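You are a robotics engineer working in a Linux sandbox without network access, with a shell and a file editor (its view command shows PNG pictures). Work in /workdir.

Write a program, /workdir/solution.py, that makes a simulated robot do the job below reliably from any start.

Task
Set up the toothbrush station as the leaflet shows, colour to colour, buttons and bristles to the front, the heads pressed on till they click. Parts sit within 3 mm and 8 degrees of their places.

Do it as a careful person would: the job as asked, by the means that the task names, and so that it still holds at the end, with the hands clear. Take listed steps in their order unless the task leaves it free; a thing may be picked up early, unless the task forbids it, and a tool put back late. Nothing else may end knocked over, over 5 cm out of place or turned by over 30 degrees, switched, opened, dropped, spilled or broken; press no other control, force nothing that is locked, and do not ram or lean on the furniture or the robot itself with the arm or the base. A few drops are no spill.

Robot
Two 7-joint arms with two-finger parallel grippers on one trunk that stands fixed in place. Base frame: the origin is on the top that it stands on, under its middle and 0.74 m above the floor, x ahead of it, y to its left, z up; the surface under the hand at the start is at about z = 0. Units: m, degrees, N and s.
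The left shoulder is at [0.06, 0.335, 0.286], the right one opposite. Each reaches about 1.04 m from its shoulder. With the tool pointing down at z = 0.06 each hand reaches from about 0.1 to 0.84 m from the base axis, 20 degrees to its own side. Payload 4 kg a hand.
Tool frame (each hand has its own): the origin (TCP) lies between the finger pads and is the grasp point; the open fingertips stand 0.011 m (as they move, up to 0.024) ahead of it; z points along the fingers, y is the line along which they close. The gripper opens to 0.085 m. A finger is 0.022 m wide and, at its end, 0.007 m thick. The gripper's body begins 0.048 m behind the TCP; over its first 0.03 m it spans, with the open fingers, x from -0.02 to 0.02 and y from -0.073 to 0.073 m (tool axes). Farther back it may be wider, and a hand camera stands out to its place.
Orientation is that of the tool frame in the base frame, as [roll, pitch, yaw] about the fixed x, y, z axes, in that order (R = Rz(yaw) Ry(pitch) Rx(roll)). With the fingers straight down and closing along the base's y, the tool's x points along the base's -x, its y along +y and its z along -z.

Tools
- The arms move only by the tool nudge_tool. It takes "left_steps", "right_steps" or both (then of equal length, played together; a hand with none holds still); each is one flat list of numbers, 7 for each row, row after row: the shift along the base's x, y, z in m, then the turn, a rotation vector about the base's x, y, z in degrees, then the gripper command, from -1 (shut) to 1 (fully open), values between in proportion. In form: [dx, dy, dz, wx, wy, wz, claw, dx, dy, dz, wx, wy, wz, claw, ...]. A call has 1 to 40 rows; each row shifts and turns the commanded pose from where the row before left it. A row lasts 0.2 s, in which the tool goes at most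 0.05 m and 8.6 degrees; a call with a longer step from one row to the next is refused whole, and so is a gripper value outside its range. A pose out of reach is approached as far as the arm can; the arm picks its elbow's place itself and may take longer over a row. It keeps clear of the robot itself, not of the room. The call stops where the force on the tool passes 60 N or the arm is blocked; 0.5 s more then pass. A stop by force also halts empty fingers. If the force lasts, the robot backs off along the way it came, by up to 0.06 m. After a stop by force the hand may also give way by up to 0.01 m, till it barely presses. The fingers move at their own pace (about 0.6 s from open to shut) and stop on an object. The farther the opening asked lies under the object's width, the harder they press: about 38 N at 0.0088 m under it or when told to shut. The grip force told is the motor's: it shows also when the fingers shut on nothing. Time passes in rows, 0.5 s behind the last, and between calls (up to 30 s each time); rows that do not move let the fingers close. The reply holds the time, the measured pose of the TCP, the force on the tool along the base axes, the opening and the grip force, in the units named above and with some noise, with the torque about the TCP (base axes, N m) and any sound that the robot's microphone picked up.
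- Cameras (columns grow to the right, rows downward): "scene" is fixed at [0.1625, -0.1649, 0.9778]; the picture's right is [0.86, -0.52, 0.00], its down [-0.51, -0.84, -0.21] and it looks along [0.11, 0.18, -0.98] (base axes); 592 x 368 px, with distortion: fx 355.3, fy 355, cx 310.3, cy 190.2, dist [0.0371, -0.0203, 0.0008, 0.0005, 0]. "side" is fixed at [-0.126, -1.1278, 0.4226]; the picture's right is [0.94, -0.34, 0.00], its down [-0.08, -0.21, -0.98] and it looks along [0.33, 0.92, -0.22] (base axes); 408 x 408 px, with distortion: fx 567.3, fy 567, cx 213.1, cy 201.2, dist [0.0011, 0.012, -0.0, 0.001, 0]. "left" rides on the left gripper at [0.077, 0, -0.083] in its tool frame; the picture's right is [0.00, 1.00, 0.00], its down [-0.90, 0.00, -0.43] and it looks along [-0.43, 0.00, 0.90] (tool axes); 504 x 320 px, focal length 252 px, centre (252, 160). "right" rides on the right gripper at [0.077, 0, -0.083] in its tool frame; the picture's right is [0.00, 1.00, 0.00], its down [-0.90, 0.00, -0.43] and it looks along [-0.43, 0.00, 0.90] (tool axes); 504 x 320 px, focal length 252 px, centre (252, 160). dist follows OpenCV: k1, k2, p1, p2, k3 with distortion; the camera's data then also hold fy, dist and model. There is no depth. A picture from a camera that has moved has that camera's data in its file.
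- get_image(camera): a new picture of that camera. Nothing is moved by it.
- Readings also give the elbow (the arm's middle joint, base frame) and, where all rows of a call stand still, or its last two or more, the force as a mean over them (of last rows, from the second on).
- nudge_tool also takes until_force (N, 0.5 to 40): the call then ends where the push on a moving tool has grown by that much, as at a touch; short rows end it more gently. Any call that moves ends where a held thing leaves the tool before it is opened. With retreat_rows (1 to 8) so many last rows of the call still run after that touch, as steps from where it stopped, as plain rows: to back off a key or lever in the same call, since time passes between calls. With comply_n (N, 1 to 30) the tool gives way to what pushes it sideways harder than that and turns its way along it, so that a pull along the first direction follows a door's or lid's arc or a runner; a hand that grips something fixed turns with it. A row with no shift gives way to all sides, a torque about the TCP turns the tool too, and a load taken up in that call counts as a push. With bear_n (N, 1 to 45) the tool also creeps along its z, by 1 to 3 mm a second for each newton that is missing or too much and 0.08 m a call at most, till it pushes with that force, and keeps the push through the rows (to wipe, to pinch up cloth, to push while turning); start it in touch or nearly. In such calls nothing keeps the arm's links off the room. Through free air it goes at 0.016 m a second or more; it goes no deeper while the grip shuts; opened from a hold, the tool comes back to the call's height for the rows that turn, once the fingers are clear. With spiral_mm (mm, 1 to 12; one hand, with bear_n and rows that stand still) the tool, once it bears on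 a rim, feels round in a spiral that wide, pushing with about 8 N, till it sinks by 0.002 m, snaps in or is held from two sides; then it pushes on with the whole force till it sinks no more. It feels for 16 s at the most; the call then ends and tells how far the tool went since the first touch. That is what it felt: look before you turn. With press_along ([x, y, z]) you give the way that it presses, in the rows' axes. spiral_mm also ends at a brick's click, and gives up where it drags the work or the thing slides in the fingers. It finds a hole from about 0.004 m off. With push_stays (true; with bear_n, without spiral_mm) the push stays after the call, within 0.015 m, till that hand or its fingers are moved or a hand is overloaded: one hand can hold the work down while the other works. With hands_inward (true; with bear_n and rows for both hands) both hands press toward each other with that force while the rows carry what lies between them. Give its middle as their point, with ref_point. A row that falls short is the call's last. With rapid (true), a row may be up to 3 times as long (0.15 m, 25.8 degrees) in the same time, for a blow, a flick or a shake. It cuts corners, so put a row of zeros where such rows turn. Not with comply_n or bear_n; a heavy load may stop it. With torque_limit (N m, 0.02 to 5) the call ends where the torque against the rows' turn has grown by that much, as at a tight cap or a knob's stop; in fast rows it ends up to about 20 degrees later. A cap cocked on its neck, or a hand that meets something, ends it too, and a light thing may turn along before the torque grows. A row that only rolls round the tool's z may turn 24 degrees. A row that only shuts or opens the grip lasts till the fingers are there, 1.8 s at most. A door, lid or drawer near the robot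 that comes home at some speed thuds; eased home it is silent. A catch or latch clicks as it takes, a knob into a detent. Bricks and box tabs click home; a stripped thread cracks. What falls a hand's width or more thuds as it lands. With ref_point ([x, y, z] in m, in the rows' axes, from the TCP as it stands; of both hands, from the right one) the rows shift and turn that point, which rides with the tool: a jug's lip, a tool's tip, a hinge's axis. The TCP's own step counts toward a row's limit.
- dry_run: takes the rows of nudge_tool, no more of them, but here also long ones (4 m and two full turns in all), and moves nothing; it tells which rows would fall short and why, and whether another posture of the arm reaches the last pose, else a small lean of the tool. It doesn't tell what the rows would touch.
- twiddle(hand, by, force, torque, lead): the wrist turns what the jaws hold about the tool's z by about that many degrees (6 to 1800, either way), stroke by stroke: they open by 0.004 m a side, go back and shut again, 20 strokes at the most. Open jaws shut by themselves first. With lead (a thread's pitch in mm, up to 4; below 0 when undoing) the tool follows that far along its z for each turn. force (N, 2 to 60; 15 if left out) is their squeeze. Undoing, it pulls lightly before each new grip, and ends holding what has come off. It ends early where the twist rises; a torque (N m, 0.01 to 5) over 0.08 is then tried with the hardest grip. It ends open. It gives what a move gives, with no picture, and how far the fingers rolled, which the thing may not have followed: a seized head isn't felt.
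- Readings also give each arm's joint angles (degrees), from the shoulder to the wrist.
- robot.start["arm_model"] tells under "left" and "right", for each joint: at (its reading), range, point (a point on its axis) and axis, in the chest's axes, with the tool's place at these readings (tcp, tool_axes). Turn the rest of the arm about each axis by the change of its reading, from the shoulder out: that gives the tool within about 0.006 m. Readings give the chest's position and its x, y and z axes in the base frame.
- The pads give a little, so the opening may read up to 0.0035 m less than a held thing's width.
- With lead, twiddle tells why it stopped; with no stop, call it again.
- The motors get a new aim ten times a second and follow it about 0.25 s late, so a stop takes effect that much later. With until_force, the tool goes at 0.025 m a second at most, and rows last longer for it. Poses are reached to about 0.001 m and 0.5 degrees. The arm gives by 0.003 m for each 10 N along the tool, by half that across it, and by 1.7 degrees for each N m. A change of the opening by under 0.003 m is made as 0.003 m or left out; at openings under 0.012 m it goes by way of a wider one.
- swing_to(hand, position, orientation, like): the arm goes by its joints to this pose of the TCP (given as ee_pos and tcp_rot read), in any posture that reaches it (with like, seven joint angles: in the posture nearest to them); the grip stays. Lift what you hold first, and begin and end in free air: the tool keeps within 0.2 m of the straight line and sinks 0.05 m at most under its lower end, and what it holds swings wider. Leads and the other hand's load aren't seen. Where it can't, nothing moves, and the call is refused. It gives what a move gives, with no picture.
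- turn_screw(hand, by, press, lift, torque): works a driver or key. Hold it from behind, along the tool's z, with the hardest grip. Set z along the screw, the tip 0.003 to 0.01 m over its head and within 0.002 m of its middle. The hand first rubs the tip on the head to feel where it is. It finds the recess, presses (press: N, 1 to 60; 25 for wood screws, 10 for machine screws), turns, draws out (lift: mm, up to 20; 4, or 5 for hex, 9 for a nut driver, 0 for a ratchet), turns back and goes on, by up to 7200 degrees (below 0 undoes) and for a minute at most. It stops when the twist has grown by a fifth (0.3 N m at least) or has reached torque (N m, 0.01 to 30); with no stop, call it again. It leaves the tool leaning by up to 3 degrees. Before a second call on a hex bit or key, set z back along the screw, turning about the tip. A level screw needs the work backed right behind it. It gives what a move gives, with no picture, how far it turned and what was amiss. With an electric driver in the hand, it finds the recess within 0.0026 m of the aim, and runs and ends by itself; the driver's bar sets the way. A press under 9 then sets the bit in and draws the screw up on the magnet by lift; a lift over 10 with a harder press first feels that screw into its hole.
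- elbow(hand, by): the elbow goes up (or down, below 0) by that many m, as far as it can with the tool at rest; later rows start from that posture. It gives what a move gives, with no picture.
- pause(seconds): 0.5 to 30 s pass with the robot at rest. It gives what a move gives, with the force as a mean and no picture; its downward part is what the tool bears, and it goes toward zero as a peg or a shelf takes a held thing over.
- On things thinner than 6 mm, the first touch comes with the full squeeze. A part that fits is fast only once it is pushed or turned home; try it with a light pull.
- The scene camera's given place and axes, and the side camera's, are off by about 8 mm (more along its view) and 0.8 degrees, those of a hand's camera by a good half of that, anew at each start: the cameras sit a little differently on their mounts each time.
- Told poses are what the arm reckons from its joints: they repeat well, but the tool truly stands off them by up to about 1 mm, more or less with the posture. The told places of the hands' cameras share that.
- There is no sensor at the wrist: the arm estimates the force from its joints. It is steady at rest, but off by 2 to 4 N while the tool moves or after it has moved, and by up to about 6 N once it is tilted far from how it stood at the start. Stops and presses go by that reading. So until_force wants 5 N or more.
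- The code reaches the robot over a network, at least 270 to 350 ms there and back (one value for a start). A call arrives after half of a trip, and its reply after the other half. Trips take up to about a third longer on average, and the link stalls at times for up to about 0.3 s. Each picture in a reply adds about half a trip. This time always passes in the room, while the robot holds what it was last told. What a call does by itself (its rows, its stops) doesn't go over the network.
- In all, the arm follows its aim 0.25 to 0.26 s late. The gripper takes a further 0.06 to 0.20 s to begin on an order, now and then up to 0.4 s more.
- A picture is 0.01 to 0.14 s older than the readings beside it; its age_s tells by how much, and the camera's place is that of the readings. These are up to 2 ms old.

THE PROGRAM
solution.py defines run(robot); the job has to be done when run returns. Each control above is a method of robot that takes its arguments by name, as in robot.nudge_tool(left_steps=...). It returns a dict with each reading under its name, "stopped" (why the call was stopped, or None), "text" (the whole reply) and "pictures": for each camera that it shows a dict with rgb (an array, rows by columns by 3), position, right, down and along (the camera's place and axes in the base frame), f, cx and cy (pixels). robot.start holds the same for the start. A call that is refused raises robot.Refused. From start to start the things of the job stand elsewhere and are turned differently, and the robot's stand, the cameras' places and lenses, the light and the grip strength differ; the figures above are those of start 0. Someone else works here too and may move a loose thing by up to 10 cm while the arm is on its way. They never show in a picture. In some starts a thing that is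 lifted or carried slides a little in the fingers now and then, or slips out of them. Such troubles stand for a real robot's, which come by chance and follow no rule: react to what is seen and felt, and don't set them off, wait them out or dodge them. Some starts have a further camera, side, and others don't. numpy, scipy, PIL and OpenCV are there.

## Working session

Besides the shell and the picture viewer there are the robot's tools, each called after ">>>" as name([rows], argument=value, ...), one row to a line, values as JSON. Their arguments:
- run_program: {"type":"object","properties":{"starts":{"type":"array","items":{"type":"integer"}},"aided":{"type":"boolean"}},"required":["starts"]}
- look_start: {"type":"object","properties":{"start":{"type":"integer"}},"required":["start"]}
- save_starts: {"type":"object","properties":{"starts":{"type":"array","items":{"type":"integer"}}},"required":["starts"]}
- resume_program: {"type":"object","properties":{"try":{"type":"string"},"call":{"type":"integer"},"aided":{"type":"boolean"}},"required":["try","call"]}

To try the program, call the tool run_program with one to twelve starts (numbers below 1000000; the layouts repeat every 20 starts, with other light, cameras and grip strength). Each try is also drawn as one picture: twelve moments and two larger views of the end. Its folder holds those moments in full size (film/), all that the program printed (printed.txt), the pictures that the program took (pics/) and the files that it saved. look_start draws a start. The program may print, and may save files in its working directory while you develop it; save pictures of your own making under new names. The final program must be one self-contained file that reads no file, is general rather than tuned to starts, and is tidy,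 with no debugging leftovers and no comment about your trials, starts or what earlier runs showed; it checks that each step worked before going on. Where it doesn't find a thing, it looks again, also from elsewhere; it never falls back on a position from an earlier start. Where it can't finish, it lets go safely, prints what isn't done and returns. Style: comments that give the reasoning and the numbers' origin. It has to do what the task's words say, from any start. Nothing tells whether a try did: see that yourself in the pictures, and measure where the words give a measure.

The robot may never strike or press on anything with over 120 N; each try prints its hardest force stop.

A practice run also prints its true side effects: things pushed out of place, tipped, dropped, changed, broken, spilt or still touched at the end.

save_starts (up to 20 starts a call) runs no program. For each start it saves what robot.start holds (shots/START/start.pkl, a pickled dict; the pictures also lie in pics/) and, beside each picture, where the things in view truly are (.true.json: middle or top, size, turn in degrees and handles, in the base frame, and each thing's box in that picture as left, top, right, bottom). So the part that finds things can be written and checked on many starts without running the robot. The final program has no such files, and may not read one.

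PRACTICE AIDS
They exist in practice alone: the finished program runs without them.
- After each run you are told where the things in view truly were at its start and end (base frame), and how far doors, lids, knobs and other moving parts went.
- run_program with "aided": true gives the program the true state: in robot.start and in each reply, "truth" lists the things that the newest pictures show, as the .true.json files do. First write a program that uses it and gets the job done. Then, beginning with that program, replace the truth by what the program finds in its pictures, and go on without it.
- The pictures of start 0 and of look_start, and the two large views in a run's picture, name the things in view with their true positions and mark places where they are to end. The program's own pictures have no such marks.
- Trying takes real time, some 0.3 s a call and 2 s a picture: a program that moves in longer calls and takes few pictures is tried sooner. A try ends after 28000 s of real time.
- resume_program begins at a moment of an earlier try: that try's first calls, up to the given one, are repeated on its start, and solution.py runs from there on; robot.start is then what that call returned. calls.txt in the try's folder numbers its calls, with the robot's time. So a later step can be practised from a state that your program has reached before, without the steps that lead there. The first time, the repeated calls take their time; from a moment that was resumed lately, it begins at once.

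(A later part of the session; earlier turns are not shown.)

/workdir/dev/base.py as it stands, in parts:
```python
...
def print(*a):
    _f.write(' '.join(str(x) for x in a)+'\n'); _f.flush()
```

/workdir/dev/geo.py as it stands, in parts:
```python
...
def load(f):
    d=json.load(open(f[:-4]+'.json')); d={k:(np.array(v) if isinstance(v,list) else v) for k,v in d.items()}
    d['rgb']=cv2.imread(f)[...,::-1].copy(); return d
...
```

```bash
cd /workdir; sed -n 94,165p src/d_parts.py; cat src/e_plan.py
```

```text
    holds = [Hold(-0.06, 0.046, 0.027, (0.042, 0.039, -0.015, -0.03, -0.045), (0, 180)),
             Hold(-0.06, 0.046, 0.023, (0.042, 0.039, -0.015, -0.03, -0.045), (90, 270), cost=0.6),
             Hold(-0.06, 0.046, 0.027, (0.039, -0.015, -0.04), cost=2.0, final=False)]
    stand = box_corners((-0.018, 0.018), (-0.02, 0.02), [0.023])

    def __init__(self, colour):
        body = [(z, 0, 0.0032, 0.0052, r) for z, r in ((-0.075, 0.007), (-0.06, 0.0083), (0.04, 0.008), (0.0505, 0.0065))]
        super().__init__(colour + ' handle', [Piece(colour, body, 12), rod(None, 0.05, 0.075, 0.0025)])
        self.seat = np.array([0, SOCKETS[colour], SOCKET_FLOOR + 0.075])
        self.marks = [(colour, box_corners([-0.012], (-0.003, 0.003), (0.006, 0.011, 0.016)), -0.3, (-1, 0, 0)),
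                      (colour, box_corners([-0.0115], (-0.003, 0.003), (-0.004, 0.027)), 0.1, (-1, 0, 0))]


class Ring(Part):
    round = reversible = True
    entry, most_lean, bites, grip = 0.024, 55, (0.007, 0.004), 0.007
    shifts, slack = (0, -0.004, 0.004), 0.008
    holds = [Hold(-0.0045, 0.0045, 0.0185, (0,))]
    # The outline is nearly round from most sides; the hole's place in it tells the tilt.
    marks = [('hole', np.outer([0.003 * face], UP), 0.8, face * UP) for face in (-1, 1)]

    def __init__(self, colour, handle):
        super().__init__(colour + ' ring', [rod(colour, -0.0045, 0.0045, 0.0095)])
        self.rests_on, self.seat = handle, handle.seat + (0.051 + 0.0045) * UP


class Head(Part):
    entry, most_lean, bites, grip = 0.015, 10, (0.008, 0.004), 0.012
    holds = [Hold(0.014, 0.034, 0.011, (0.022,), (0, 180)),  # flat sides, which square it up
             Hold(-0.034, -0.008, 0.0135, (-0.026, -0.02, -0.014), cost=0.3, final=False)]
    marks = [('cyan', box_corners((-0.010, -0.006), (-0.002, 0.002), (0.019, 0.027)), 0.1, None)]
    stand = box_corners((-0.005, 0.005), (-0.005, 0.005), [0.023])
    CLICK = 0.009  # it rests this far over its seat until it is pressed

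    def __init__(self, handle, ring):
        stem = [(z, 0, 0, 0, r) for z, r in ((-0.035, 0.007), (-0.022, 0.0072), (0.012, 0.004))]
        brush = [(z, -0.005, 0.006, 0.0035, 0.002) for z in (0.014, 0.033)]
        super().__init__('head for the ' + handle.name,
                         [Piece('white', stem, 8, ends=(-1,)), Piece('white', brush, 4, ends=(1,))])
        self.rests_on, self.seat = ring, ring.seat + (0.0045 + 0.035) * UP


class Timer(Part):
    round = socketed = True
    entry, most_lean, bites, grip = 0.016, 65, (0.02, 0.012, 0.007), 0.007
    holds = [Hold(0.030, 0.038, 0.0235, (0.034,)),
             Hold(-0.038, -0.019, 0.0235, (-0.028,), cost=0.5, final=False),
             Hold(-0.019, 0.030, 0.0225, (0.02, 0.005), cost=1.5)]
    marks = [('cyan', np.outer((-0.016, -0.013, -0.010), UP), 0.1, None)]  # the sand

    def __init__(self):
        super().__init__('sand timer', [rod('yellow', -0.038, -0.019, 0.012, 3), rod('yellow', 0.030, 0.038, 0.012),
                                        rod(None, -0.019, 0.030, 0.011)])
        self.seat = np.array([0, TIMER_HOLE, SOCKET_FLOOR + 0.038])


# ---------------------------------------------------------------------------------------------
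# The room as a height map
# ---------------------------------------------------------------------------------------------
TALL = 1.0  # what can't be passed over


class Relief:
    CELL, CORNER, SIZE = 0.002, np.array([-0.2, -0.8], np.float32), (550, 800)

    def __init__(self, heights=None):
        self.heights = np.zeros(self.SIZE, np.float32) if heights is None else heights
        self.x, self.y = (self.CORNER[i] + self.CELL * np.arange(self.SIZE[i]) for i in (0, 1))

    def cells(self, points):
        index = ((points[..., :2] - self.CORNER) / self.CELL + 0.5).astype(np.int32)
        return np.clip(index[..., 0], 0, self.SIZE[0] - 1), np.clip(index[..., 1], 0, self.SIZE[1] - 1)
# ---------------------------------------------------------------------------------------------
# Planning: routes, viewpoints and grasps
# ---------------------------------------------------------------------------------------------
class Room:
    """The scene as one hand meets it.  The other arm is parked beyond 0.26 m on its own side."""

    def __init__(self, scene, hand, without=()):
        self.hand, self.relief = hand, scene.relief(without)
        heights = self.relief.heights.copy()
        heights[:, self.relief.y * hand.side < -0.26] = TALL
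        self.close, self.near = (Relief(heights).widened(margin) for margin in (0.002, 0.006))
        self.wide = Relief(np.maximum(Relief(heights * (heights < TALL)).widened(0.012).heights, self.close.heights))

    def gap(self, poses, opening):
        """How far the gripper could sink from these poses.  The fingers may pass things at 2 mm; the
        rest is less exactly known and keeps 6 mm."""
        return np.minimum(self.close.gap(poses, finger_points(opening)), self.near.gap(poses, BODY_POINTS) - 0.005)

    def crowding(self, poses, opening):
        """A cost for poses that pass things more closely than they have to."""
        return (0.3 * (self.near.gap(poses, finger_points(opening)) < -0.002) +
                0.3 * (self.wide.gap(poses, BODY_POINTS) < 0.008))

    def route(self, target):
        """Straight up, across by way of one point, and straight down; None if there is no such way.
        A load is carried low, so that it would not fall far."""
        hand = self.hand
        points = np.vstack([finger_points(hand.jaws)[::3], BODY_POINTS] + ([] if hand.load is None else [hand.load]))
        a, b = hand.coordinates(hand.pose), hand.coordinates(target)
        x, y, share = combinations(spaced(-0.15, 0.15, 0.05), spaced(-0.15, 0.15, 0.075), (0, 0.5, 1))
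        detours = a + np.outer(share, b - a)
        detours[:, :2] = (a + b)[:2] / 2 + np.c_[x, y * max(1, abs(b - a)[1] / 0.3)]
        for vias in ([(a + b)[None] / 2] if hand.load is None else []) + [np.vstack([(a + b) / 2, detours])]:
            ways = np.concatenate([np.linspace(a, vias, 14, axis=1), np.linspace(vias, b, 14, axis=1)], axis=1)
            ways[..., 2] = 0
            poses = tool_pose(ways)
            lowest = (0.03 if hand.load is None else 0.01) - self.wide.gap(poses, points).min(axis=1)
            length = np.linalg.norm(np.diff(ways[..., :2], axis=1), axis=2).sum(axis=1)
            for extra in (0, 0.06, 0.14):  # near its shoulder the arm reaches better when higher
                height = np.maximum(lowest, min(a[2], b[2])) + extra
                heights = np.linspace(np.maximum(a[2], height), np.maximum(b[2], height), 28, axis=1)
                strain = self.hand.strain(raised(poses, heights))[:, 1:].max(axis=1)
                cost = np.where((strain < 1.15) & (height < 0.45), length + 4 * height + 0.05 * strain, np.inf)
                best = cost.argmin()
                if np.isfinite(cost[best]):
                    corners = [0, 27] if best == 0 else [0, 13, 27]
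                    return [*raised(poses[best, corners], heights[best, corners]), target]
        return None

    def viewpoints(self, point, distance, spots, taken, front=None, floor=0.0):
        """Tool poses to look at a point from, the best first.  Good ones are close, see the spots at a
        slant, unhidden and against plain ground, and differ from the directions already taken."""
        far, lean, bearing, yaw = combinations((1, 1.2, 1.45), (0, 15, 30, 45), range(0, 360, 45), range(0, 360, 20))
        far, lean, bearing, yaw = (a[(lean > 0) | (bearing == 0)] for a in (far, lean, np.radians(bearing), yaw))
        poses = looking_at(point, far * distance, lean * np.cos(bearing), lean * np.sin(bearing), yaw)
        strain = self.hand.strain(poses)
        usable = (strain < 0.8) & (poses[:, 2, 3] > floor)
        points = np.vstack([finger_points(FULL_OPENING)[::3], finger_points(0.03)[::3], BODY_POINTS])
        usable[usable] = self.wide.gap(poses[usable], points) > 0.025
        if not usable.any():
            return []
        poses = poses[usable]
        eyes = carry(poses, CAMERA_PLACE[None])
        rays = unit(eyes - spots)[:, :, None]
        before, behind = (spots[:, None] + rays * span[:, None] for span in (spaced(0.012, 0.2, 0.004), spaced(-0.3, -0.02, 0.01)))
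        hidden = (self.relief.height(before) > before[..., 2]).any(axis=2).mean(axis=1)
        busy = ((self.relief.height(behind) > behind[..., 2]) & (behind[..., 2] > 0.02)).any(axis=2).mean(axis=1)
        way = unit(eyes[:, 0] - point)
        slant = 45 if np.ptp(spots[:, 2]) > 0.04 else 30
        swing = abs(self.hand.coordinates(poses)[:, 5] - self.hand.coordinates(self.hand.pose)[5])
        cost = ((far - 1 + lean / 120 + 0.4 * strain)[usable] + 2 * hidden + 0.4 * busy + swing / 700 +
                ((angle_between(way, UP) - slant) / 30) ** 2)
        for other in taken:
            cost += 1.5 * ramp(-angle_between(way, other), -55, 0) / len(taken) ** 0.5
        if front is not None:
            cost += 0.8 * ramp(-way @ front, -0.5, 0)
        return poses[np.argsort(cost)[:12]]


class Move:
    """Take a part at pick, with the jaws opened so far, and put it down at rest.  grip is the tool's
    pose in the part's frame; stop is how far over rest the fingers make it stay."""

    def __init__(self, hand, hold, opening, pick, grip, cost):
        self.hand, self.hold, self.opening, self.pick, self.grip, self.cost = hand, hold, opening, pick, grip, cost
        self.rest, self.stop, self.final = None, 0.0, False
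        self.release = round(hold.width + 0.009, 4)


class Planner:
    STEEPEST = 60  # lean of the tool beyond which its wrist comes too near the table

    def __init__(self, scene, hands, part):
        self.scene, self.part = scene, part
        self.rooms = {hand: Room(scene, hand, without=[part]) for hand in hands}

    def picks(self, hand, hold, final):
        """All ways for this hand to take the part by this hold."""
        part, room, tip = self.part, self.rooms[hand], fingertip(hold.width)
        tilts = [t for t in range(-180, 180, 5) if not final or part.reversible or abs(t) <= part.most_lean]
        azimuth, tilt, centre, bite, shift = combinations(hold.azimuths, tilts, hold.centres, part.bites, part.shifts)
        axes = turn_z(azimuth) @ turn(np.outer(tilt, [0, 1, 0])) @ DOWN
        poses = part.pose @ frame(np.outer(centre, UP), axes) @ frame(np.c_[shift, 0 * shift, bite - tip])
        cost = hold.cost + 20 * abs(shift) - bite
        usable = (lean_of(poses) <= self.STEEPEST) & (abs(poses[:, 2, 1]) < 0.55) & (room.hand.strain(poses) < 1)
        poses, cost = poses[usable], cost[usable]
        if len(poses) == 0:
            return []
        crowded, shut, moves = Room(self.scene, hand), room.gap(poses, hold.width), []
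        for play, extra in ((0.018, 0.0), (0.010, 0.5)):
            # The tool goes down as far as it can; what counts is how much the pads then cover.
            opening = round(hold.width + play, 4)
            lift = np.clip(0.0012 - np.minimum(shut, crowded.close.gap(poses, finger_points(opening)) + 0.0005), 0, None)
            picks = raised(poses, lift)
            grips = np.linalg.inv(part.pose) @ picks
            x, y, z = np.moveaxis(carry(np.linalg.inv(grips), hold.axis), -1, 0)
            covered = 0.001 * np.sum((abs(x) < PAD_HALF_WIDTH - 0.002) & (abs(y) < 0.002) &
                                     (z < tip - 0.0005) & (z > tip - PAD_LENGTH + 0.002), axis=1)
            usable = covered >= 0.55 * part.grip
            if part.keep_off is not None:
                x, _, z = np.moveaxis(carry(np.linalg.inv(grips), part.keep_off), -1, 0)
                usable &= ~np.any((abs(x) < PAD_HALF_WIDTH) & (z < tip), axis=1)
            usable[usable] = crowded.gap(picks[usable], opening) > 0
            picks, grips = picks[usable], grips[usable]
            lever = np.linalg.norm((picks[:, :3, 3] + 0.015 * picks[:, :3, 2] - part.pose[:3, 3])[:, :2], axis=1)
            total = ((cost + 2 * np.clip(1 - covered / part.grip, 0, 1))[usable] + extra + 5 * lever +
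                     self.effort(room, picks, opening))
            for failed in part.bad_picks:
                total += np.exp(-np.sum((picks - failed)[:, :3] ** 2 * [8, 8, 8, 2000], axis=(1, 2)))
            moves += [Move(hand, hold, opening, *each) for each in zip(picks, grips, total) if np.isfinite(each[2])]
        return moves

    def effort(self, room, poses, opening):
        """The cost of working at these poses, which are reached and left vertically."""
        strain = np.maximum(room.hand.strain(poses), room.hand.strain(raised(poses, 0.05)))
        return np.where(strain < 1, (lean_of(poses) / 45) ** 2 + 0.5 * strain + room.crowding(poses, opening), np.inf)

    def put_costs(self, move, rests, final):
        """For each of these poses of the held part: the cost of putting it there, and how far over it
        the fingers stop."""
        room, poses = self.rooms[move.hand], rests @ move.grip
        cost, stop = np.full(len(poses), np.inf), np.zeros(len(poses))
        usable = (lean_of(poses) <= (self.part.most_lean + 0.5 if final else self.STEEPEST)) & (room.hand.strain(poses) < 1)
        if usable.any():
            poses = poses[usable]
            gap = np.minimum(room.gap(poses, move.release), room.close.gap(poses, finger_points(move.hold.width)))
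            stop[usable] = np.clip(-gap, 0, None)
            swing = abs(move.hand.coordinates(poses)[:, 5] - move.hand.coordinates(move.pick)[5])
            cost[usable] = self.effort(room, raised(poses, stop[usable]), move.release) + swing / 600
        return np.where(stop <= self.part.slack + 0.0005, cost + 50 * stop, np.inf), stop

    def seats(self):
        part = self.part
        spin, flip = combinations(range(0, 360, 15) if part.round else [0], (0, 180) if part.reversible else [0])
        return self.scene.goal(part) @ frame([0, 0, 0], turn_z(spin) @ turn(np.outer(flip, [1, 0, 0])))

    def free_rests(self, axes):
        """Poses on free spots of the board with these axes, turned about the vertical, and a cost for
        being near other things or the edge."""
        scene, part = self.scene, self.part
        free = abs(scene.relief(without=[part]).heights - BOARD_TOP) < 0.001
        room = Relief(cv2.distanceTransform(free.astype(np.uint8), cv2.DIST_L2, 5) * Relief.CELL)
        x, y, yaw = combinations(spaced(-0.1, 0.1, 0.025), spaced(-0.3, 0.3, 0.025), range(0, 360, 30))
        rests = scene.frame @ frame(np.c_[x, y, 0 * x + BOARD_TOP + part.underside(axes)], turn_z(yaw) @ axes)
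        space = room.height(carry(rests, part.hull[::2])).min(axis=1)
        cost = 1.5 * ramp(-space, -0.05, -0.012) + np.linalg.norm(rests[:, :2, 3] - part.pose[:2, 3], axis=1)
        best = np.argsort(np.where(space > 0.012, cost, np.inf))[:min(400, np.sum(space > 0.012))]
        return rests[best], cost[best]

    def direct(self, active):
        """The cheapest move that takes the part to its seat, or None."""
        moves = [move for hand in self.rooms for hold in self.part.holds if hold.final
                 for move in self.picks(hand, hold, True)]
        seats, best, least = self.seats(), None, np.inf
        for move in moves:
            move.cost += 0.15 * (move.hand is not active)
        for move in sorted(moves, key=lambda move: move.cost)[:400]:
            if move.cost >= least:
                break
            cost, stop = self.put_costs(move, seats, True)
            i = cost.argmin()
            if move.cost + cost[i] < least:
                best, least = move, move.cost + cost[i]
                move.rest, move.stop, move.final, move.total = seats[i], stop[i], True, least
        return best

    def aside(self, moves, lying):
        """Moves that stand the part up, or lay it down, on a free spot; the cheapest first."""
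        part, options = self.part, []
        if lying:
            axis = part.pose[:3, 2]
            ways = [turn(unit(upright_turn(axis) + 1e-9) * (90 - angle_between(axis, UP))) @ part.pose[:3, :3]]
        else:
            ways = [np.eye(3)] + [turn([180, 0, 0])] * part.reversible
        for axes in ways:
            rests, crowding = self.free_rests(axes)
            leans = [lean_of(axes @ move.grip[:3, :3]) for move in moves]
            order = np.argsort([move.cost + (lean / 45) ** 2 for move, lean in zip(moves, leans)])
            unlike = {}  # of grips with the same attitude only the cheapest
            for i in order:
                if leans[i] <= self.STEEPEST:
                    unlike.setdefault((moves[i].hand, *moves[i].grip[:3, :3].round(2).ravel()), moves[i])
            for move in list(unlike.values())[:16]:
                cost, stop = self.put_costs(move, rests, False)
                options += [(move.cost + c, move, rest, s) for c, rest, s in zip(cost + crowding, rests, stop) if c < np.inf]
        return sorted(options, key=lambda option: option[0])

    def way_out(self, move):
        """Where the hand can put down what it holds, as it now hangs: (pose, stop) or (None, None)."""
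        rests, crowding = self.free_rests(self.part.pose[:3, :3])
        cost, stop = self.put_costs(move, rests, False)
        best = np.argmin(cost + crowding) if np.isfinite(cost).any() else None
        return (None, None) if best is None else (rests[best], stop[best])

    def plan(self, active, depth=2):
        """The next move toward the seat: there at once, else upright onto a free spot, else laid out
        where it can be taken better.  The latter two only if there is a way on from there."""
        move, part = self.direct(active), self.part
        if move or depth == 0:
            return move
        moves = [move for hand in self.rooms for hold in part.holds for move in self.picks(hand, hold, False)]
        start = part.pose
        for lying in (False, True)[:depth]:
            tried = []
            for _, move, rest, stop in self.aside(moves, lying) if moves else []:
                if len(tried) < 8 and all(np.sum((rest - other) ** 2 * [1, 1, 1, 200]) > 1 for other in tried):
                    tried.append(rest)
                    part.pose = rest
                    onward = self.plan(move.hand, int(lying))
                    part.pose = start
                    if onward:
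                        move.rest, move.stop = rest, stop
                        return move
        return None
```

```bash
cd /workdir; cat src/f_job.py; cat dev/dbg.py; cat dev/k.py dev/ed.py dev/lg.sh dev/mk.sh
```

```text
# ---------------------------------------------------------------------------------------------
# The job
# ---------------------------------------------------------------------------------------------
class Setback(Exception):
    """A step did not work.  The part is looked for anew and tried again."""


class Job:
    MOST_TRIES = 10  # for each part

    def __init__(self, robot):
        self.hands = [Hand(robot, 'left'), Hand(robot, 'right')]
        self.scene = Scene()
        self.active = None  # the one hand that is away from its park

    # ----- getting about -----
    def use(self, hand):
        if hand is not self.active:
            self.park()
        self.active = hand

    def park(self):
        hand = self.active
        if hand is not None:
            path = [hand.park] if self.scene.station is None else Room(self.scene, hand).route(hand.park)
            if path is None or not hand.move(*path):
                hand.swing_to_park()
        self.active = None

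    def travel(self, hand, target, without=()):
        self.use(hand)
        path = Room(self.scene, hand, without).route(target)
        return path is not None and hand.move(*path)

    def back_off(self, part):
        """Straight up, until the fingers are over the part, or over anything if it is lost."""
        hand = self.active
        top = 0.2 if part.pose is None else carry(part.pose, part.hull)[:, 2].max()
        lowest = carry(hand.pose, finger_points(hand.jaws))[:, 2].min()
        hand.move(raised(hand.pose, max(0.0, top + 0.015 - lowest)), step=0.02)

    # ----- looking -----
    def calibrate(self, hand, guess, turns):
        """Seen from four sides, the station's frames tell its place and the camera's mount apart."""
        self.use(hand)
        bearing = np.degrees(np.arctan2(*(guess[:2] - hand.shoulder[:2])[::-1]))
        views = []
        for shift, distance, twist in zip((0.07, 0, -0.07, 0), (0.27, 0.29, 0.30, 0.29), turns):
            point = [guess[0], guess[1] + shift * hand.side, STATION_TOP]
            hand.move(looking_at(point, distance, yaw=180 + bearing + twist * hand.side))
            views.append(hand.picture())
        matches = [match_station(view, guess, 0.024, 0.001, (-4, -2, 0, 2, 4)) for view in views]
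        good = [(view, station) for view, (score, station) in zip(views, matches) if score > 0.3]
        if len(good) < 3:
            return None, views
        hand.white = np.median([station_white(*pair) for pair in good], axis=0)
        station, count = fit_station(*zip(*good), calibrate=True)
        return station if count > 150 else None, views  # of 108 edge points in each picture

    def survey(self, hand, x=0.25, lean=-15):
        """Two pictures from over all things, which together show this hand's half of the table."""
        self.use(hand)
        views = []
        for y in (0.28, 0.05):
            hand.move(looking_at([x, y * hand.side, 0], 0.43, lean_y=lean))
            views.append(hand.picture())
        return views

    def get_bearings(self):
        """Find the station, calibrate both cameras on it and find the parts; False without a station."""
        views, stations = [], []
        for hand in self.hands:
            hand.swing_to_park()
        for hand in self.hands[::-1]:
            for x, lean, turns in ((0.25, -15, (135, 45, -45, -135)), (0.35, -25, (110, 20, -70, -140)),
                                   (0.2, 0, (140, 70, -20, -110))):
                overview = self.survey(hand, x, lean)
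                guess = stations[0] if stations else max(
                    (match_station(view, np.array([0.3, 0, 0]), 0.2, 0.004, range(-30, 31, 6)) for view in overview),
                    key=lambda match: match[0])[1]
                station, close = self.calibrate(hand, guess, turns)
                if station is not None:
                    break
            else:
                return False
            stations.append(station)
            views += overview + close[::2]
        self.scene.set_station(np.mean(stations, axis=0))
        self.hands[0].wall = self.scene.wall
        for part in self.scene.parts:
            part.pose = Finder(self.scene, part, views).search()
            if part.stand is not None and part.pose is not None and part.pose[2, 2] > 0.95:
                self.scene.stands.append(part.stand + (np.linalg.inv(self.scene.frame) @ part.pose)[:3, 3] * [1, 1, 0])
        return True

    def look(self, part, point, distance, taken, floor=0.0):
        """Two pictures of a point, from other directions than those taken (which it adds to)."""
        spots = point[None] if part.pose is None else carry(part.pose, np.outer(spaced(-0.5, 0.9, 0.3), UP) * part.hull[:, 2].max())
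        front = -part.pose[:3, 0] if part.pose is not None and not part.round else None
        near = self.hands[0] if point[1] > 0 else self.hands[1]
        hands = [self.active or near] if abs(point[1]) < 0.16 else []
        views = []
        for hand in hands + [near]:
            for _ in range(2 - len(views)):
                seeing = Room(self.scene, hand, [part]).viewpoints(point, distance, spots, taken, None if views else front, floor)
                if any(self.travel(hand, pose) for pose in seeing[:4]):
                    hand.set_jaws(FULL_OPENING)
                    views.append(hand.picture())
                    taken.append(unit(views[-1].eye - point))
        return views

    def notice_changes(self, views, but):
        """Other parts may have been moved; they are in the way where they are now."""
        for part in self.scene.parts:
            if part is not but and not part.done:
                finder = Finder(self.scene, part, views)
                if part.pose is None or finder.gone(part.pose):
                    found = finder.search()
                    part.pose = part.pose if found is None else found

    def search(self, part, around):
        """Look for a lost part in ever wider circles, from over all things."""
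        x, y = self.scene.station[:2]
        places = [around[:2], around[:2]] + [(x + dx, y + dy) for dx in (-0.08, 0.1, -0.17) for dy in (0.2, 0, -0.2, 0.4, -0.4)]
        taken = []
        for number, place in enumerate(places[:2] + sorted(places[2:], key=lambda p: np.linalg.norm(p - around[:2]))):
            views = self.look(part, np.r_[place, 0.02], 0.33, taken if number < 2 else [], floor=0.21)
            pose = Finder(self.scene, part, views).search() if views else None
            if pose is not None:
                return pose
        return None

    def locate(self, part):
        """Find the part's pose in two close pictures; False if it is nowhere to be seen."""
        taken, goal = [], self.scene.goal(part)
        for _ in range(5):
            if part.pose is None:
                part.pose, taken = self.search(part, part.last_seen), []
            if part.pose is None:
                return False
            part.last_seen = part.pose[:3, 3]
            views = self.look(part, part.last_seen, 0.19 + 0.7 * part.hull[:, 2].max(), taken)
            finder = Finder(self.scene, part, views)
            starts = [part.pose]
            if isinstance(part, Head) and self.on_its_axis(part):
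                starts.append(raised(goal, Head.CLICK))
            part.pose, part.views = finder.find(starts) if views else None, views
            self.notice_changes(views, but=part)
            if part.pose is not None and len(views) > 1 and np.linalg.norm(part.pose[:3, 3] - part.last_seen) < 0.03:
                return True
        return False

    def follow_station(self, view):
        """Measure the station again, with this hand in this posture: its errors then cancel."""
        scene, solids = self.scene, self.scene.solids()
        score, guess = match_station(view, scene.station, 0.006, 0.001, (-2, 0, 2), solids)
        if score < 0.25:
            far_score, far_guess = match_station(view, scene.station, 0.11, 0.003, range(-20, 21, 4), solids)
            if far_score > max(0.2, 2 * score):
                score, guess = match_station(view, far_guess, 0.004, 0.001, (-2, 0, 2), solids)
        if score > 0.1:
            station, count = fit_station([view], [guess], False, solids)
            if count >= 25:
                scene.set_station(station)

    # ----- judging -----
    def offset(self, part):
        return np.linalg.inv(self.scene.goal(part)) @ part.pose

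    def on_its_axis(self, part):
        offset = self.offset(part)
        return np.linalg.norm(offset[:2, 3]) < 0.005 and abs(offset[2, 3]) < 0.014 and offset[2, 2] > 0.98

    def in_place(self, part):
        """Socket, hole and shaft centre a part and a socket squares it, so what is left to see is that
        it is all the way down (half a head's click) and faces the front."""
        offset = self.offset(part)
        return self.on_its_axis(part) and offset[2, 3] < Head.CLICK / 2 and (part.round or offset[0, 0] > 0.93)

    # ----- handling -----
    def grasp(self, part, move, look=True):
        hand = move.hand
        self.use(hand)
        hand.set_jaws(move.opening)
        lowest = carry(move.pick, finger_points(move.opening))[:, 2].min()
        height = carry(part.pose, part.hull)[:, 2].max() + 0.02 - lowest
        if not self.travel(hand, raised(move.pick, height)):
            part.bad_picks.append(move.pick)
            raise Setback('the hand did not get over it')
        if look:  # the last look is by the hand that takes it, as late as can be
            view = hand.picture()
            if Finder(self.scene, part, [view]).gone(part.pose, 0.3):
                raise Setback('it is no longer where it was')
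            pose = Finder(self.scene, part, part.views + [view] * 2).refine(part.pose, SHIFTED, rounds=6)
            part.pose, move.pick = pose, frame(pose[:3, 3] - part.pose[:3, 3]) @ move.pick
        hand.trim(raised(move.pick, height - 0.012))
        touched = hand.feel(move.pick, 8, step=0.004)
        if touched and hand.miss(move.pick) < 0.003:  # the fingertips are on the ground
            move.pick = raised(move.pick, hand.pose[2, 3] - move.pick[2, 3] + 0.001)
        elif touched:
            part.bad_picks.append(move.pick)
            raise Setback('the fingers met something on the way down')
        if not hand.trim(move.pick):
            part.bad_picks.append(move.pick)
            raise Setback('the arm fell short')
        hand.set_jaws(move.hold.width - 0.01)  # 9 mm under the width gives the full squeeze
        if not hand.holding() or abs(hand.opening - move.hold.width) > (0.003 if move.final else 0.006):
            hand.set_jaws(move.opening)
            part.bad_picks.append(move.pick)
            raise Setback('the fingers did not close on it as they should')
        # The pads centre and square the part; in their plane it stays as it lay.
        error = np.linalg.inv(move.grip) @ np.linalg.inv(part.pose) @ hand.pose
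        roll = Rotation.from_matrix(error[:3, :3]).as_rotvec(degrees=True)
        move.grip = move.grip @ frame(error[:3, 3] * [1, 0, 1], turn(roll * [0, 1, 0]))
        hand.load = carry(np.linalg.inv(move.grip), part.skin[::7])

    def check_hold(self, part, move):
        """Keep the held part's pose up to date; a Setback if it has left the fingers."""
        hand = move.hand
        part.pose = hand.pose @ np.linalg.inv(move.grip)
        part.last_seen = part.pose[:3, 3]
        if not hand.holding():
            part.over_seat = np.linalg.norm(self.offset(part)[:2, 3]) < 0.012
            hand.load, part.pose = None, None
            hand.set_jaws(move.release)
            raise Setback('it slipped out of the fingers')

    def release(self, part, move):
        part.pose = move.hand.pose @ np.linalg.inv(move.grip)
        move.hand.load = None
        move.hand.set_jaws(move.release)
        self.back_off(part)

    def carry_over(self, part, move, height):
        arrived = self.travel(move.hand, raised(move.rest @ move.grip, height), without=[part])
        self.check_hold(part, move)
        return arrived

    def set_down(self, part, move):
        """Onto a free spot, until it is borne."""
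        if self.carry_over(part, move, move.stop + 0.012):
            move.hand.feel(raised(move.rest @ move.grip, -0.008), 6, step=0.0015)
            self.check_hold(part, move)
            self.release(part, move)
            return True
        return False

    def put_away(self, part, move, start):
        """Get rid of a part that can't go on: onto a free spot, else back, else just down."""
        rest, stop = Planner(self.scene, [move.hand], part).way_out(move)
        for move.rest, move.stop in ([] if rest is None else [(rest, stop)]) + [(start, 0.0)]:
            if self.set_down(part, move):
                return
        move.hand.feel(raised(move.hand.pose, -0.3), 6, step=0.004)
        self.release(part, move)

    def insert(self, part, move):
        """Look, then lower the part past the rim or the shaft's tip; False if it would not go."""
        hand, scene = move.hand, self.scene
        relative = np.linalg.inv(scene.frame) @ move.rest
        for _ in range(3):
            if not self.carry_over(part, move, part.entry + 0.02):
                return False
            view = hand.picture()
            self.follow_station(view)
            move.rest = scene.frame @ relative
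            self.follow_load(part, move, view)
            place = move.rest @ move.grip
            hand.trim(raised(place, part.entry + 0.005))
            self.check_hold(part, move)
            rim = (part.entry + max(move.stop, Head.CLICK * isinstance(part, Head))) / 2
            hand.feel(raised(place, -0.006), 7)
            self.check_hold(part, move)
            if hand.pose[2, 3] - place[2, 3] > rim:
                hand.nudge([hand.pose] * 2, bear_n=10, spiral_mm=5, press_along=[0, 0, -1])
                self.check_hold(part, move)
            if hand.pose[2, 3] - place[2, 3] < rim:
                return True
        return False

    def follow_load(self, part, move, view):
        pass

    def press(self, part, move):
        """Press a head home.  That takes up to 45 N, under which the arm gives by 14 mm."""
        hand = move.hand
        hand.feel(raised(move.rest @ move.grip, -0.018), 38)
        if 'snap' not in hand.heard and 'click' not in hand.heard and hand.holding():
            hand.nudge([hand.pose] * 10, bear_n=45, press_along=[0, 0, -1])

    def ring_is_on(self, ring):
        """A ring hardly shows on a handle of its colour, but the fingers feel it."""
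        ring.pose, ring.over_seat = self.scene.goal(ring), False
        move = Planner(self.scene, self.hands, ring).direct(self.active)
        try:
            if move is not None:
                self.grasp(ring, move, look=False)
                self.release(ring, move)
                return True
        except Setback:
            self.back_off(ring)
        ring.pose = None
        return False

    def advance(self, part):
        """One look at a part and, unless it is in its place, one move."""
        if part.pose is None and part.over_seat:
            if isinstance(part, Ring):
                part.done = self.ring_is_on(part)
                return
            part.pose, part.over_seat = self.scene.goal(part), False
        if not self.locate(part):
            part.done = isinstance(part, Ring) and self.ring_is_on(part)
            part.tries += 3  # the search has been long
            raise Setback('it was not to be seen')
        if self.in_place(part):
            part.done = True
            return
        move, start = Planner(self.scene, self.hands, part).plan(self.active), part.pose
        if move is None:
            part.tries += 2
            raise Setback('there is no room for the fingers')
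        on_shaft = isinstance(part, Head) and move.final and self.on_its_axis(part)
        self.grasp(part, move)
        if on_shaft:  # never lifted, for it may be fast enough to take the handle along
            move.hand.trim(raised(move.rest @ move.grip, start[2, 3] - move.rest[2, 3]))
        elif not (self.insert if move.final else self.set_down)(part, move):
            part.bad_picks.append(move.pick)
            self.put_away(part, move, start)
            raise Setback('it did not get there')
        if move.final:
            if isinstance(part, Head):
                self.press(part, move)
            self.release(part, move)
            # A ring that was held all the way down the shaft is captive; the rest get a look.
            part.pose, part.done = self.scene.goal(part), isinstance(part, Ring)

    def complete(self, part):
        while not part.done and part.tries < self.MOST_TRIES:
            part.tries += 1
            try:
                self.advance(part)
            except Setback as setback:
                print(f'{part.name}: {setback}')
                if self.active is not None:
                    self.back_off(part)

    def run(self):
        if not self.get_bearings():
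            return ['the station was not found']
        for part in self.scene.parts:  # in the leaflet's order
            if part.rests_on is None or part.rests_on.done:
                self.complete(part)
        return [part.name for part in self.scene.parts if not part.done]


def run(robot):
    job = Job(robot)
    missing = job.run()
    job.park()
    print('Not done: ' + ', '.join(missing) if missing else 'The station is set up.')


# ======================= development wrapper (never in the final file) =======================
import pickle, time, traceback
CFG = {}
#CFG#
_log = open('log.txt', 'w', buffering=1); _T = {}; _S = dict(n=0, clock=0, pics=0, t0=time.time()); _keep = []
def _f(a, k=1e3, d=1): return '[' + ' '.join(f'{v:.{d}f}' for v in np.ravel(a) * k) + ']'
def L(*a): print(f"{_S['n']}|{_S['clock']:.0f}s", *a, file=_log)
_USUAL = ('force on the tool changed by as much',)
class _Robot:
    def __init__(s, r): s.r, s.start, s.Refused = r, r.start, r.Refused; _T['t'] = r.start.get('truth', [])
    def __getattr__(s, name):
        def call(**k):
            try: rep = getattr(s.r, name)(**k)
            except s.r.Refused as e: L('!! REFUSED', name, e); raise
            _S['n'] += 1; _S['clock'] = rep.get('clock', _S['clock']) or _S['clock']; _S['pics'] += name == 'get_image'
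            if rep.get('truth'): _T['t'] = rep['truth']
            txt = rep.get('text', '')
            odd = [l for l in txt.splitlines() if any(w in l for w in ('leant', 'blocked', 'heard', 'out of reach', 'left the tool', 'spiral', 'felt', 'sank', 'short', 'itself'))]
            if rep.get('stopped') and not any(u in rep['stopped'] for u in _USUAL): odd.append('STOP ' + rep['stopped'])
            if odd and name != 'elbow': L('!' if 'heard: snap' not in odd[0] else ' ', name, ' / '.join(dict.fromkeys(odd))[:260])
            if 'left_elbow' in rep and name != 'get_image':
                _S['elbow'] = max(_S.get('elbow', 0), rep['left_elbow'][1]); _S['rep'] = rep
            if name == 'elbow': _S['el'] = _S.get('el', 0) + 1
            if CFG.get('verbose') and name != 'get_image':
                h = k.get('hand') or ('left' if 'left_steps' in k else 'right')
                L('   ', name, h[0], _f(rep[h + '_ee_pos'], 1e3, 0), _f(rep[h + '_joint angles'], 1, 0), _f(rep[h + '_force'], 1, 0))
            return rep
        return call
def _truth(part, pose):
    n = 'sonic brush head' if isinstance(part, Head) else 'sand timer' if isinstance(part, Timer) else part.name.replace(' ', ' brush ')
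    ts = [t for t in _T['t'] if t['name'] == n]
    if pose is None or not ts: return ''
    c = pose[:3, 3] - pose[:3, 0] * .0035 * isinstance(part, Head)
    t = min(ts, key=lambda t: np.linalg.norm(t['centre'] - c))
    return f" err{_f(c - t['centre'])} true t{t['tilt']} y{t['yaw']}"
def _p(part, pose=None):
    pose = part.pose if pose is None else pose
    if pose is None: return 'None'
    return f"{_f(pose[:3, 3], 1e3, 0)} t{angle_between(pose[:3, 2], UP):.0f}" + ('' if part.round else f" y{np.degrees(np.arctan2(pose[1, 0], pose[0, 0])):.0f}") + _truth(part, pose)
def _nm(p): return p.name.replace('head for the ', 'HEAD ')
def _wrap(cls, name, after=None, before=None):
    old = getattr(cls, name)
    def new(s, *a, **k):
        if before: before(s, *a, **k)
        r = old(s, *a, **k)
        if after: after(s, r, *a, **k)
        return r
    setattr(cls, name, new)
def _find(s, r, starts):
    q = s.rate(r[None], .002) if r is not None else None
    L('find', _nm(s.part), s.views[0].hand.name[0], _p(s.part, r) if r is not None else 'None', f'c{q[1][0]:.2f} v{q[2][0]:.1f}' if q else '')
def _plan(s, m, active, depth=2):
    if depth == 2:
        if m is None: L('! plan None')
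        else: L('plan', f"{m.hand.name[0]} hold{s.part.holds.index(m.hold)} {'final' if m.final else 'ASIDE ' + _f(m.rest[:3, 3], 1e3, 0) + ' t%.0f' % angle_between(m.rest[:3, 2], UP)} lean {lean_of(m.pick):.0f}>{lean_of(m.rest @ m.grip):.0f} yaw {m.hand.coordinates(m.pick)[5]:.0f} cost {getattr(m, 'total', m.cost):.1f} stop {m.stop * 1e3:.0f}")
def _load0(s, part, move, view):
    _S['g0'] = move.grip.copy()
    if CFG.get('keep'): _keep.append(dict(kind='load', part=part.name, view=_pack(view), grip=move.grip.copy(), truth=_T['t'], station=s.scene.station.copy(), poses=[p.pose for p in s.scene.parts], stands=s.scene.stands))
def _pack(v): return dict(rgb=v.raw, told=v.told, tool=v.tool, opening=v.opening, focal=v.focal, centre=v.centre, mount=v.hand.mount, white=v.hand.white, hand=v.hand.name)
def _load(s, r, part, move, view):
    d = np.linalg.inv(move.grip) @ _S['g0'] if True else 0
    ch = move.hand.pose @ np.linalg.inv(move.grip); ch0 = move.hand.pose @ np.linalg.inv(_S['g0'])
    L('load', _p(part, ch0), '' if np.allclose(ch, ch0) else '=> ' + _p(part, ch), 'S', _f(s.scene.station[:2]), f'{s.scene.station[2]:.1f}')
def _ins(s, r, part, move): L('insert' if r else '! insert FAILED', 'off', _f(move.hand.pose[:3, 3] - (move.rest @ move.grip)[:3, 3]), 'F', _f(_S['rep'][move.hand.name + '_force'], 1, 0))
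def _prs(s, r, part, move): L('press', 'off', _f(move.hand.pose[:3, 3] - (move.rest @ move.grip)[:3, 3]), 'F', _f(_S['rep'][move.hand.name + '_force'], 1, 0))
def _bear(s, r):
    L('bearings', r, s.scene.station, *[_f(h.mount) + _f(h.white, 1, 0) for h in s.hands])
    for p in s.scene.parts: L('  first', _nm(p), _p(p))
def _fnd0(s, starts):
    if CFG.get('keep'): _keep.append(dict(kind='find', part=s.part.name, views=[_pack(v) for v in s.views], starts=starts, truth=_T['t'], station=_S['job'].scene.station.copy(), poses=[p.pose for p in _S['job'].scene.parts], stands=_S['job'].scene.stands))
_wrap(View, '__init__', lambda s, r, hand, pic: setattr(s, 'raw', np.asarray(pic['rgb'])))
_wrap(Finder, 'find', _find, _fnd0); _wrap(Planner, 'plan', _plan); _wrap(Job, 'follow_load', _load, _load0); _wrap(Job, 'insert', _ins); _wrap(Job, 'press', _prs)
_wrap(Job, 'get_bearings', _bear); _wrap(Job, '__init__', lambda s, r, robot: _S.update(job=s))
_wrap(Job, 'grasp', lambda s, r, part, move, look=True: L('grasp', f'w{move.hand.opening * 1e3:.1f} F{move.hand.squeeze:.0f}', _p(part)))
_wrap(Job, 'search', lambda s, r, part, around: L('! search', _nm(part), _p(part, r) if r is not None else None))
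_wrap(Job, 'ring_is_on', lambda s, r, ring: L('! ring_is_on', r))
_wrap(Room, 'route', lambda s, r, target: r is None and L('! no route', s.hand.name, _f(s.hand.coordinates(s.hand.pose), 1, 2), _f(s.hand.coordinates(target), 1, 2)))
_wrap(Hand, 'move', lambda s, r, *path, **k: r or L('! move failed', s.name, _f(s.coordinates(s.pose), 1, 2), _f(s.coordinates(path[-1]), 1, 2), _f(_S['rep'][s.name + '_joint angles'], 1, 0)))
_wrap(Setback, '__init__', lambda s, r, why: L('! SETBACK', why))
def _chg0(s, views, but): _S['poses'] = [p.pose for p in s.scene.parts]
def _chg(s, r, views, but):
    for p, q in zip(s.scene.parts, _S['poses']):
        if p.pose is not q and (q is None or np.linalg.norm(p.pose[:3, 3] - q[:3, 3]) > .004): L('! changed', _nm(p), _p(p), 'was', None if q is None else _f(q[:3, 3], 1e3, 0))
_wrap(Job, 'notice_changes', _chg, _chg0)
if CFG.get('drops'):  # own test drops: {part name: share of the way}, by opening the jaws once
    _old_carry = Job.carry_over
    def _carry(s, part, move, height):
        todo = CFG['drops']; key = next((k for k in todo if k in _nm(part) and (('HEAD' in k) == isinstance(part, Head))), None)
        if key:
            share = todo.pop(key); hand = move.hand; path = Room(s.scene, hand, [part]).route(raised(move.rest @ move.grip, height))
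            if share < 0: share = np.random.default_rng(int(abs(hand.mount[0]) * 1e9)+len(todo)).uniform(0, 1)
            q = np.array([hand.coordinates(p) for p in [hand.pose] + path]); d = np.r_[0, np.cumsum(np.linalg.norm(np.diff(q[:, :3], axis=0), axis=1))]
            at = tool_pose([np.interp(share * d[-1], d, c) for c in q.T])
            hand.move(*[p for p, x in zip(path, d[1:]) if x < share * d[-1]], at); j = hand.jaws; hand.set_jaws(move.release + .004); hand.nudge([hand.pose] * 4)
            L('! TEST DROP', _nm(part), f'{share:.2f}', _f(hand.pose[:3, 3], 1e3, 0)); s.check_hold(part, move)
        return _old_carry(s, part, move, height)
    Job.carry_over = _carry
_run = run
def run(robot):
    try: _run(_Robot(robot))
    except Exception: L('!! CRASH', traceback.format_exc()); print('CRASH')
    j = _S['job']
    L('end', f"pics {_S['pics']} elbows {_S.get('el')} max elbow y-wall {_S['elbow'] - (j.scene.wall or 0):.3f} real {time.time() - _S['t0']:.0f}s cpu {time.process_time():.0f}")
    if _keep: pickle.dump(_keep, open('keep.pkl', 'wb'))
exec(open('/workdir/dev/off.py').read())
import json
def unpack(d):
    h=FH(d['hand']); h.mount,h.white,h.pose,h.opening=d['mount'],d['white'],d['tool'],d['opening']
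    v=View(h,dict(rgb=d['rgb'],right=d['told'][:3,0],down=d['told'][:3,1],along=d['told'][:3,2],position=d['told'][:3,3],f=d['focal'],cx=d['centre'][0]+.5,cy=d['centre'][1]+.5)); v.raw=d['rgb']; return v
def scene_of(k):
    sc=Scene(); sc.set_station(k['station']); sc.stands=k['stands']
    for p,q in zip(sc.parts,k['poses']): p.pose=q
    return sc,[p for p in sc.parts if p.name==k['part']][0]
def draw(v,part,pose,sc=None,col=None,r=50,z=4):
    im=np.ascontiguousarray(v.raw[...,::-1]).astype(np.uint8)
    if col: e=v.evidence(col); im=np.dstack([np.where(np.isnan(e),c,np.clip(e,0,1)*255) for c in(90,0,0)]).astype(np.uint8)
    c=v.project(pose[None,:3,3])[0].round().astype(int); im=cv2.copyMakeBorder(im,r,r,r,r,0); c=np.clip(c,0,[503,319])
    im=cv2.resize(im[c[1]:c[1]+2*r,c[0]:c[0]+2*r],None,fx=z,fy=z,interpolation=cv2.INTER_NEAREST)
    eye=carry(np.linalg.inv(pose),v.eye[None])
    for pc in part.pieces:
        if pc.colour:
            for u in v.project(carry(pose,pc.outline(eye)[0][0])): cv2.circle(im,tuple(((u-c+r+.5)*z).round().astype(int).tolist()),2,(0,0,255),-1)
    return im
def from_pic(f,mount,white,opening):
    j=json.load(open(f+'.json')); j['rgb']=cv2.imread(f+'.png')[...,::-1]; h=FH('x'); h.mount,h.white,h.opening=mount,white,opening
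    cam=frame(j['position'],np.array([j['right'],j['down'],j['along']]).T); h.pose=cam@np.linalg.inv(frame(CAMERA_PLACE,np.array([[0,1,0],[-.9026,0,-.4305],[-.4305,0,.9026]]).T))
    v=View(h,j); v.raw=j['rgb']; return v
def sub(f,*pairs):
    f='/workdir/src/'+f if '/' not in f else f; s=open(f).read()
    for a,b in zip(pairs[::2],pairs[1::2]):
        assert s.count(a)==1,(s.count(a),a[:80]); s=s.replace(a,b)
    open(f,'w').write(s)
def span(f,a,b,new):
    f='/workdir/src/'+f if '/' not in f else f; s=open(f).read(); i=s.index(a); j=s.index(b,i) if b else len(s)
    open(f,'w').write(s[:i]+new+s[j:])
#!/bin/bash
# lg.sh run from-regex lines
grep -v '  first' /workdir/runs/$1/log.txt | sed -n "/${2:-.}/,\$p" | sed -E 's/ \/ STOP.*//; s/; the commanded pose is now the measured one//; s/stopped in row [0-9]+ \((left|right) hand\): //; s/out of reach, approached as far as the arm can/OOR/; s/ handle//; s/ true / T/' | awk '{k=$2 $3 $4; if (k==p && $3=="no") next; p=k; print}' | cut -c1-${4:-170} | head -${3:-40}
#!/bin/bash
# mk.sh [python dict]: dev build; mk.sh final: final build
cd /workdir
python3 - "$1" <<'P'
import glob,sys
s='\n\n'.join(open(f).read().rstrip('\n')+'\n' for f in sorted(glob.glob('src/[a-z]_*.py')))
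if sys.argv[1]!='final': s+=open('dev/dbg.py').read().replace('#CFG#','CFG = '+(sys.argv[1] or '{}'))
open('solution.py','w').write(s); compile(s,'solution.py','exec')
P
```

```bash
cd /workdir; cat dev/off.py; ls runs | tr '\n' ' '; ls runs/014_start3 runs/014_start3/pics | head -20; python3 - <<'E'
import pickle
for s in (0,8,3,10):
    K=pickle.load(open(f'runs/014_start{s}/keep.pkl','rb'))
    from collections import Counter
    print(s,Counter((k['kind'],k['part']) for k in K))
print(K[0]['truth'][:3])
E
```

```text
import sys,pickle,glob,time,os
exec(''.join(open(f).read() for f in sorted(glob.glob('/workdir/src/[a-z]_*.py'))))
np.set_printoptions(suppress=True,linewidth=220,precision=2)
class FH:
    def __init__(s,n): s.name=n; s.mount=np.zeros(6); s.white=np.array([225.,215,198])
def loadset(f,cal=True):
    D=pickle.load(open(f,'rb')); H={n:FH(n) for n in('left','right')}; V=[]
    for d in D['views']:
        h=H[d['hand']]; h.pose=d['pose']; h.opening=d['opening']; v=View(h,d['pic']); v.tag=d['tag']; V.append(v)
    if cal:
        c=pickle.load(open(f[:-8]+'cal.pkl','rb'))
        for n in H: H[n].mount,H[n].white,H[n].station=c[n]
    return D,H,V
002_start1 003_start0 004_start0 005_start0 006_start1 007_start12 008_start13 008_start15 008_start16 008_start32 008_start4 008_start9 009_start13 010_start13 011_start10 011_start12 011_start19 011_start26 011_start3 011_start31 011_start7 011_start8 012_start3 013_start0 014_start0 014_start10 014_start3 014_start8 runs/014_start3:
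calls.txt
film
film.png
keep.pkl
log.txt
pics
printed.txt
solution.py

runs/014_start3/pics:
000_left.json
000_left.png
000_right.json
000_right.png
000_scene.json
000_scene.png
000_side.json
000_side.png
008_right.json
0 Counter({('find', 'head for the blue handle'): 5, ('find', 'head for the orange handle'): 3, ('find', 'pink handle'): 2, ('find', 'orange handle'): 2, ('find', 'blue handle'): 2, ('find', 'head for the pink handle'): 2, ('find', 'sand timer'): 2, ('load', 'pink handle'): 1, ('load', 'orange handle'): 1, ('load', 'blue handle'): 1, ('find', 'pink ring'): 1, ('load', 'pink ring'): 1, ('find', 'orange ring'): 1, ('load', 'orange ring'): 1, ('find', 'blue ring'): 1, ('load', 'blue ring'): 1, ('load', 'head for the pink handle'): 1, ('load', 'head for the orange handle'): 1, ('load', 'head for the blue handle'): 1, ('load', 'sand timer'): 1})
8 Counter({('load', 'sand timer'): 27, ('find', 'head for the orange handle'): 15, ('find', 'head for the pink handle'): 14, ('load', 'head for the pink handle'): 13, ('find', 'head for the blue handle'): 13, ('find', 'sand timer'): 11, ('find', 'pink handle'): 6, ('load', 'head for the blue handle'): 4, ('find', 'orange handle'): 2, ('find', 'blue handle'): 2, ('load', 'pink handle'): 1, ('load', 'orange handle'): 1, ('load', 'blue handle'): 1, ('find', 'pink ring'): 1, ('load', 'pink ring'): 1, ('find', 'orange ring'): 1, ('load', 'orange ring'): 1, ('find', 'blue ring'): 1, ('load', 'blue ring'): 1})
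3 Counter({('find', 'head for the pink handle'): 13, ('find', 'head for the orange handle'): 11, ('find', 'blue ring'): 7, ('load', 'head for the orange handle'): 7, ('find', 'sand timer'): 3, ('find', 'pink handle'): 2, ('find', 'orange handle'): 2, ('find', 'blue handle'): 2, ('load', 'pink handle'): 1, ('load', 'orange handle'): 1, ('load', 'blue handle'): 1, ('find', 'pink ring'): 1, ('load', 'pink ring'): 1, ('find', 'orange ring'): 1, ('load', 'orange ring'): 1, ('load', 'head for the pink handle'): 1, ('load', 'sand timer'): 1})
10 Counter({('find', 'head for the pink handle'): 17, ('load', 'head for the pink handle'): 9, ('find', 'head for the blue handle'): 6, ('find', 'orange ring'): 4, ('find', 'pink handle'): 2, ('find', 'orange handle'): 2, ('find', 'blue handle'): 2, ('find', 'sand timer'): 2, ('load', 'sand timer'): 2, ('load', 'pink handle'): 1, ('load', 'orange handle'): 1, ('load', 'blue handle'): 1, ('find', 'pink ring'): 1, ('load', 'pink ring'): 1, ('find', 'blue ring'): 1, ('load', 'blue ring'): 1, ('load', 'head for the blue handle'): 1})
[{'name': 'blue brush handle', 'centre': [0.37, 0.24, 0.084], 'size': [0.027, 0.023, 0.15], 'yaw': -90.0, 'tilt': 0, 'foot_top_z': [0.009, 0.159]}, {'name': 'blue brush ring', 'centre': [0.156, 0.217, 0.005], 'size': [0.019, 0.019, 0.009], 'yaw': 86.0, 'tilt': 0, 'foot_top_z': [0.0, 0.009]}, {'name': 'orange brush handle', 'centre': [0.37, 0.37, 0.084], 'size': [0.027, 0.023, 0.15], 'yaw': -90.0, 'tilt': 0, 'foot_top_z': [0.009, 0.159]}]
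```

View /workdir/start0/pics/000_scene.png

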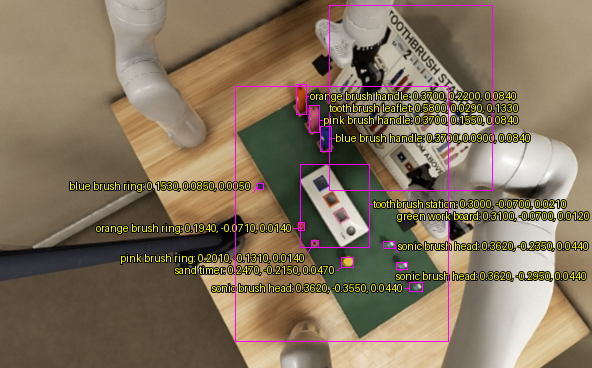

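```bash
cd /workdir; cat > dev/t10.py <<'E'
exec(open('/workdir/dev/k.py').read())
ims=[]
for s in (0,8,3,10):
    K=[k for k in pickle.load(open(f'runs/014_start{s}/keep.pkl','rb')) if k['kind']=='find' and 'head' in k['part']]
    k=K[0]
    for d in k['views']: ims.append(np.ascontiguousarray(d['rgb'][...,::-1]))
cv2.imwrite('dev/m.png',np.vstack([np.hstack(ims[i:i+2]) for i in range(0,8,2)]))
E
OMP_NUM_THREADS=1 python3 dev/t10.py
```

```text
(no output)
```

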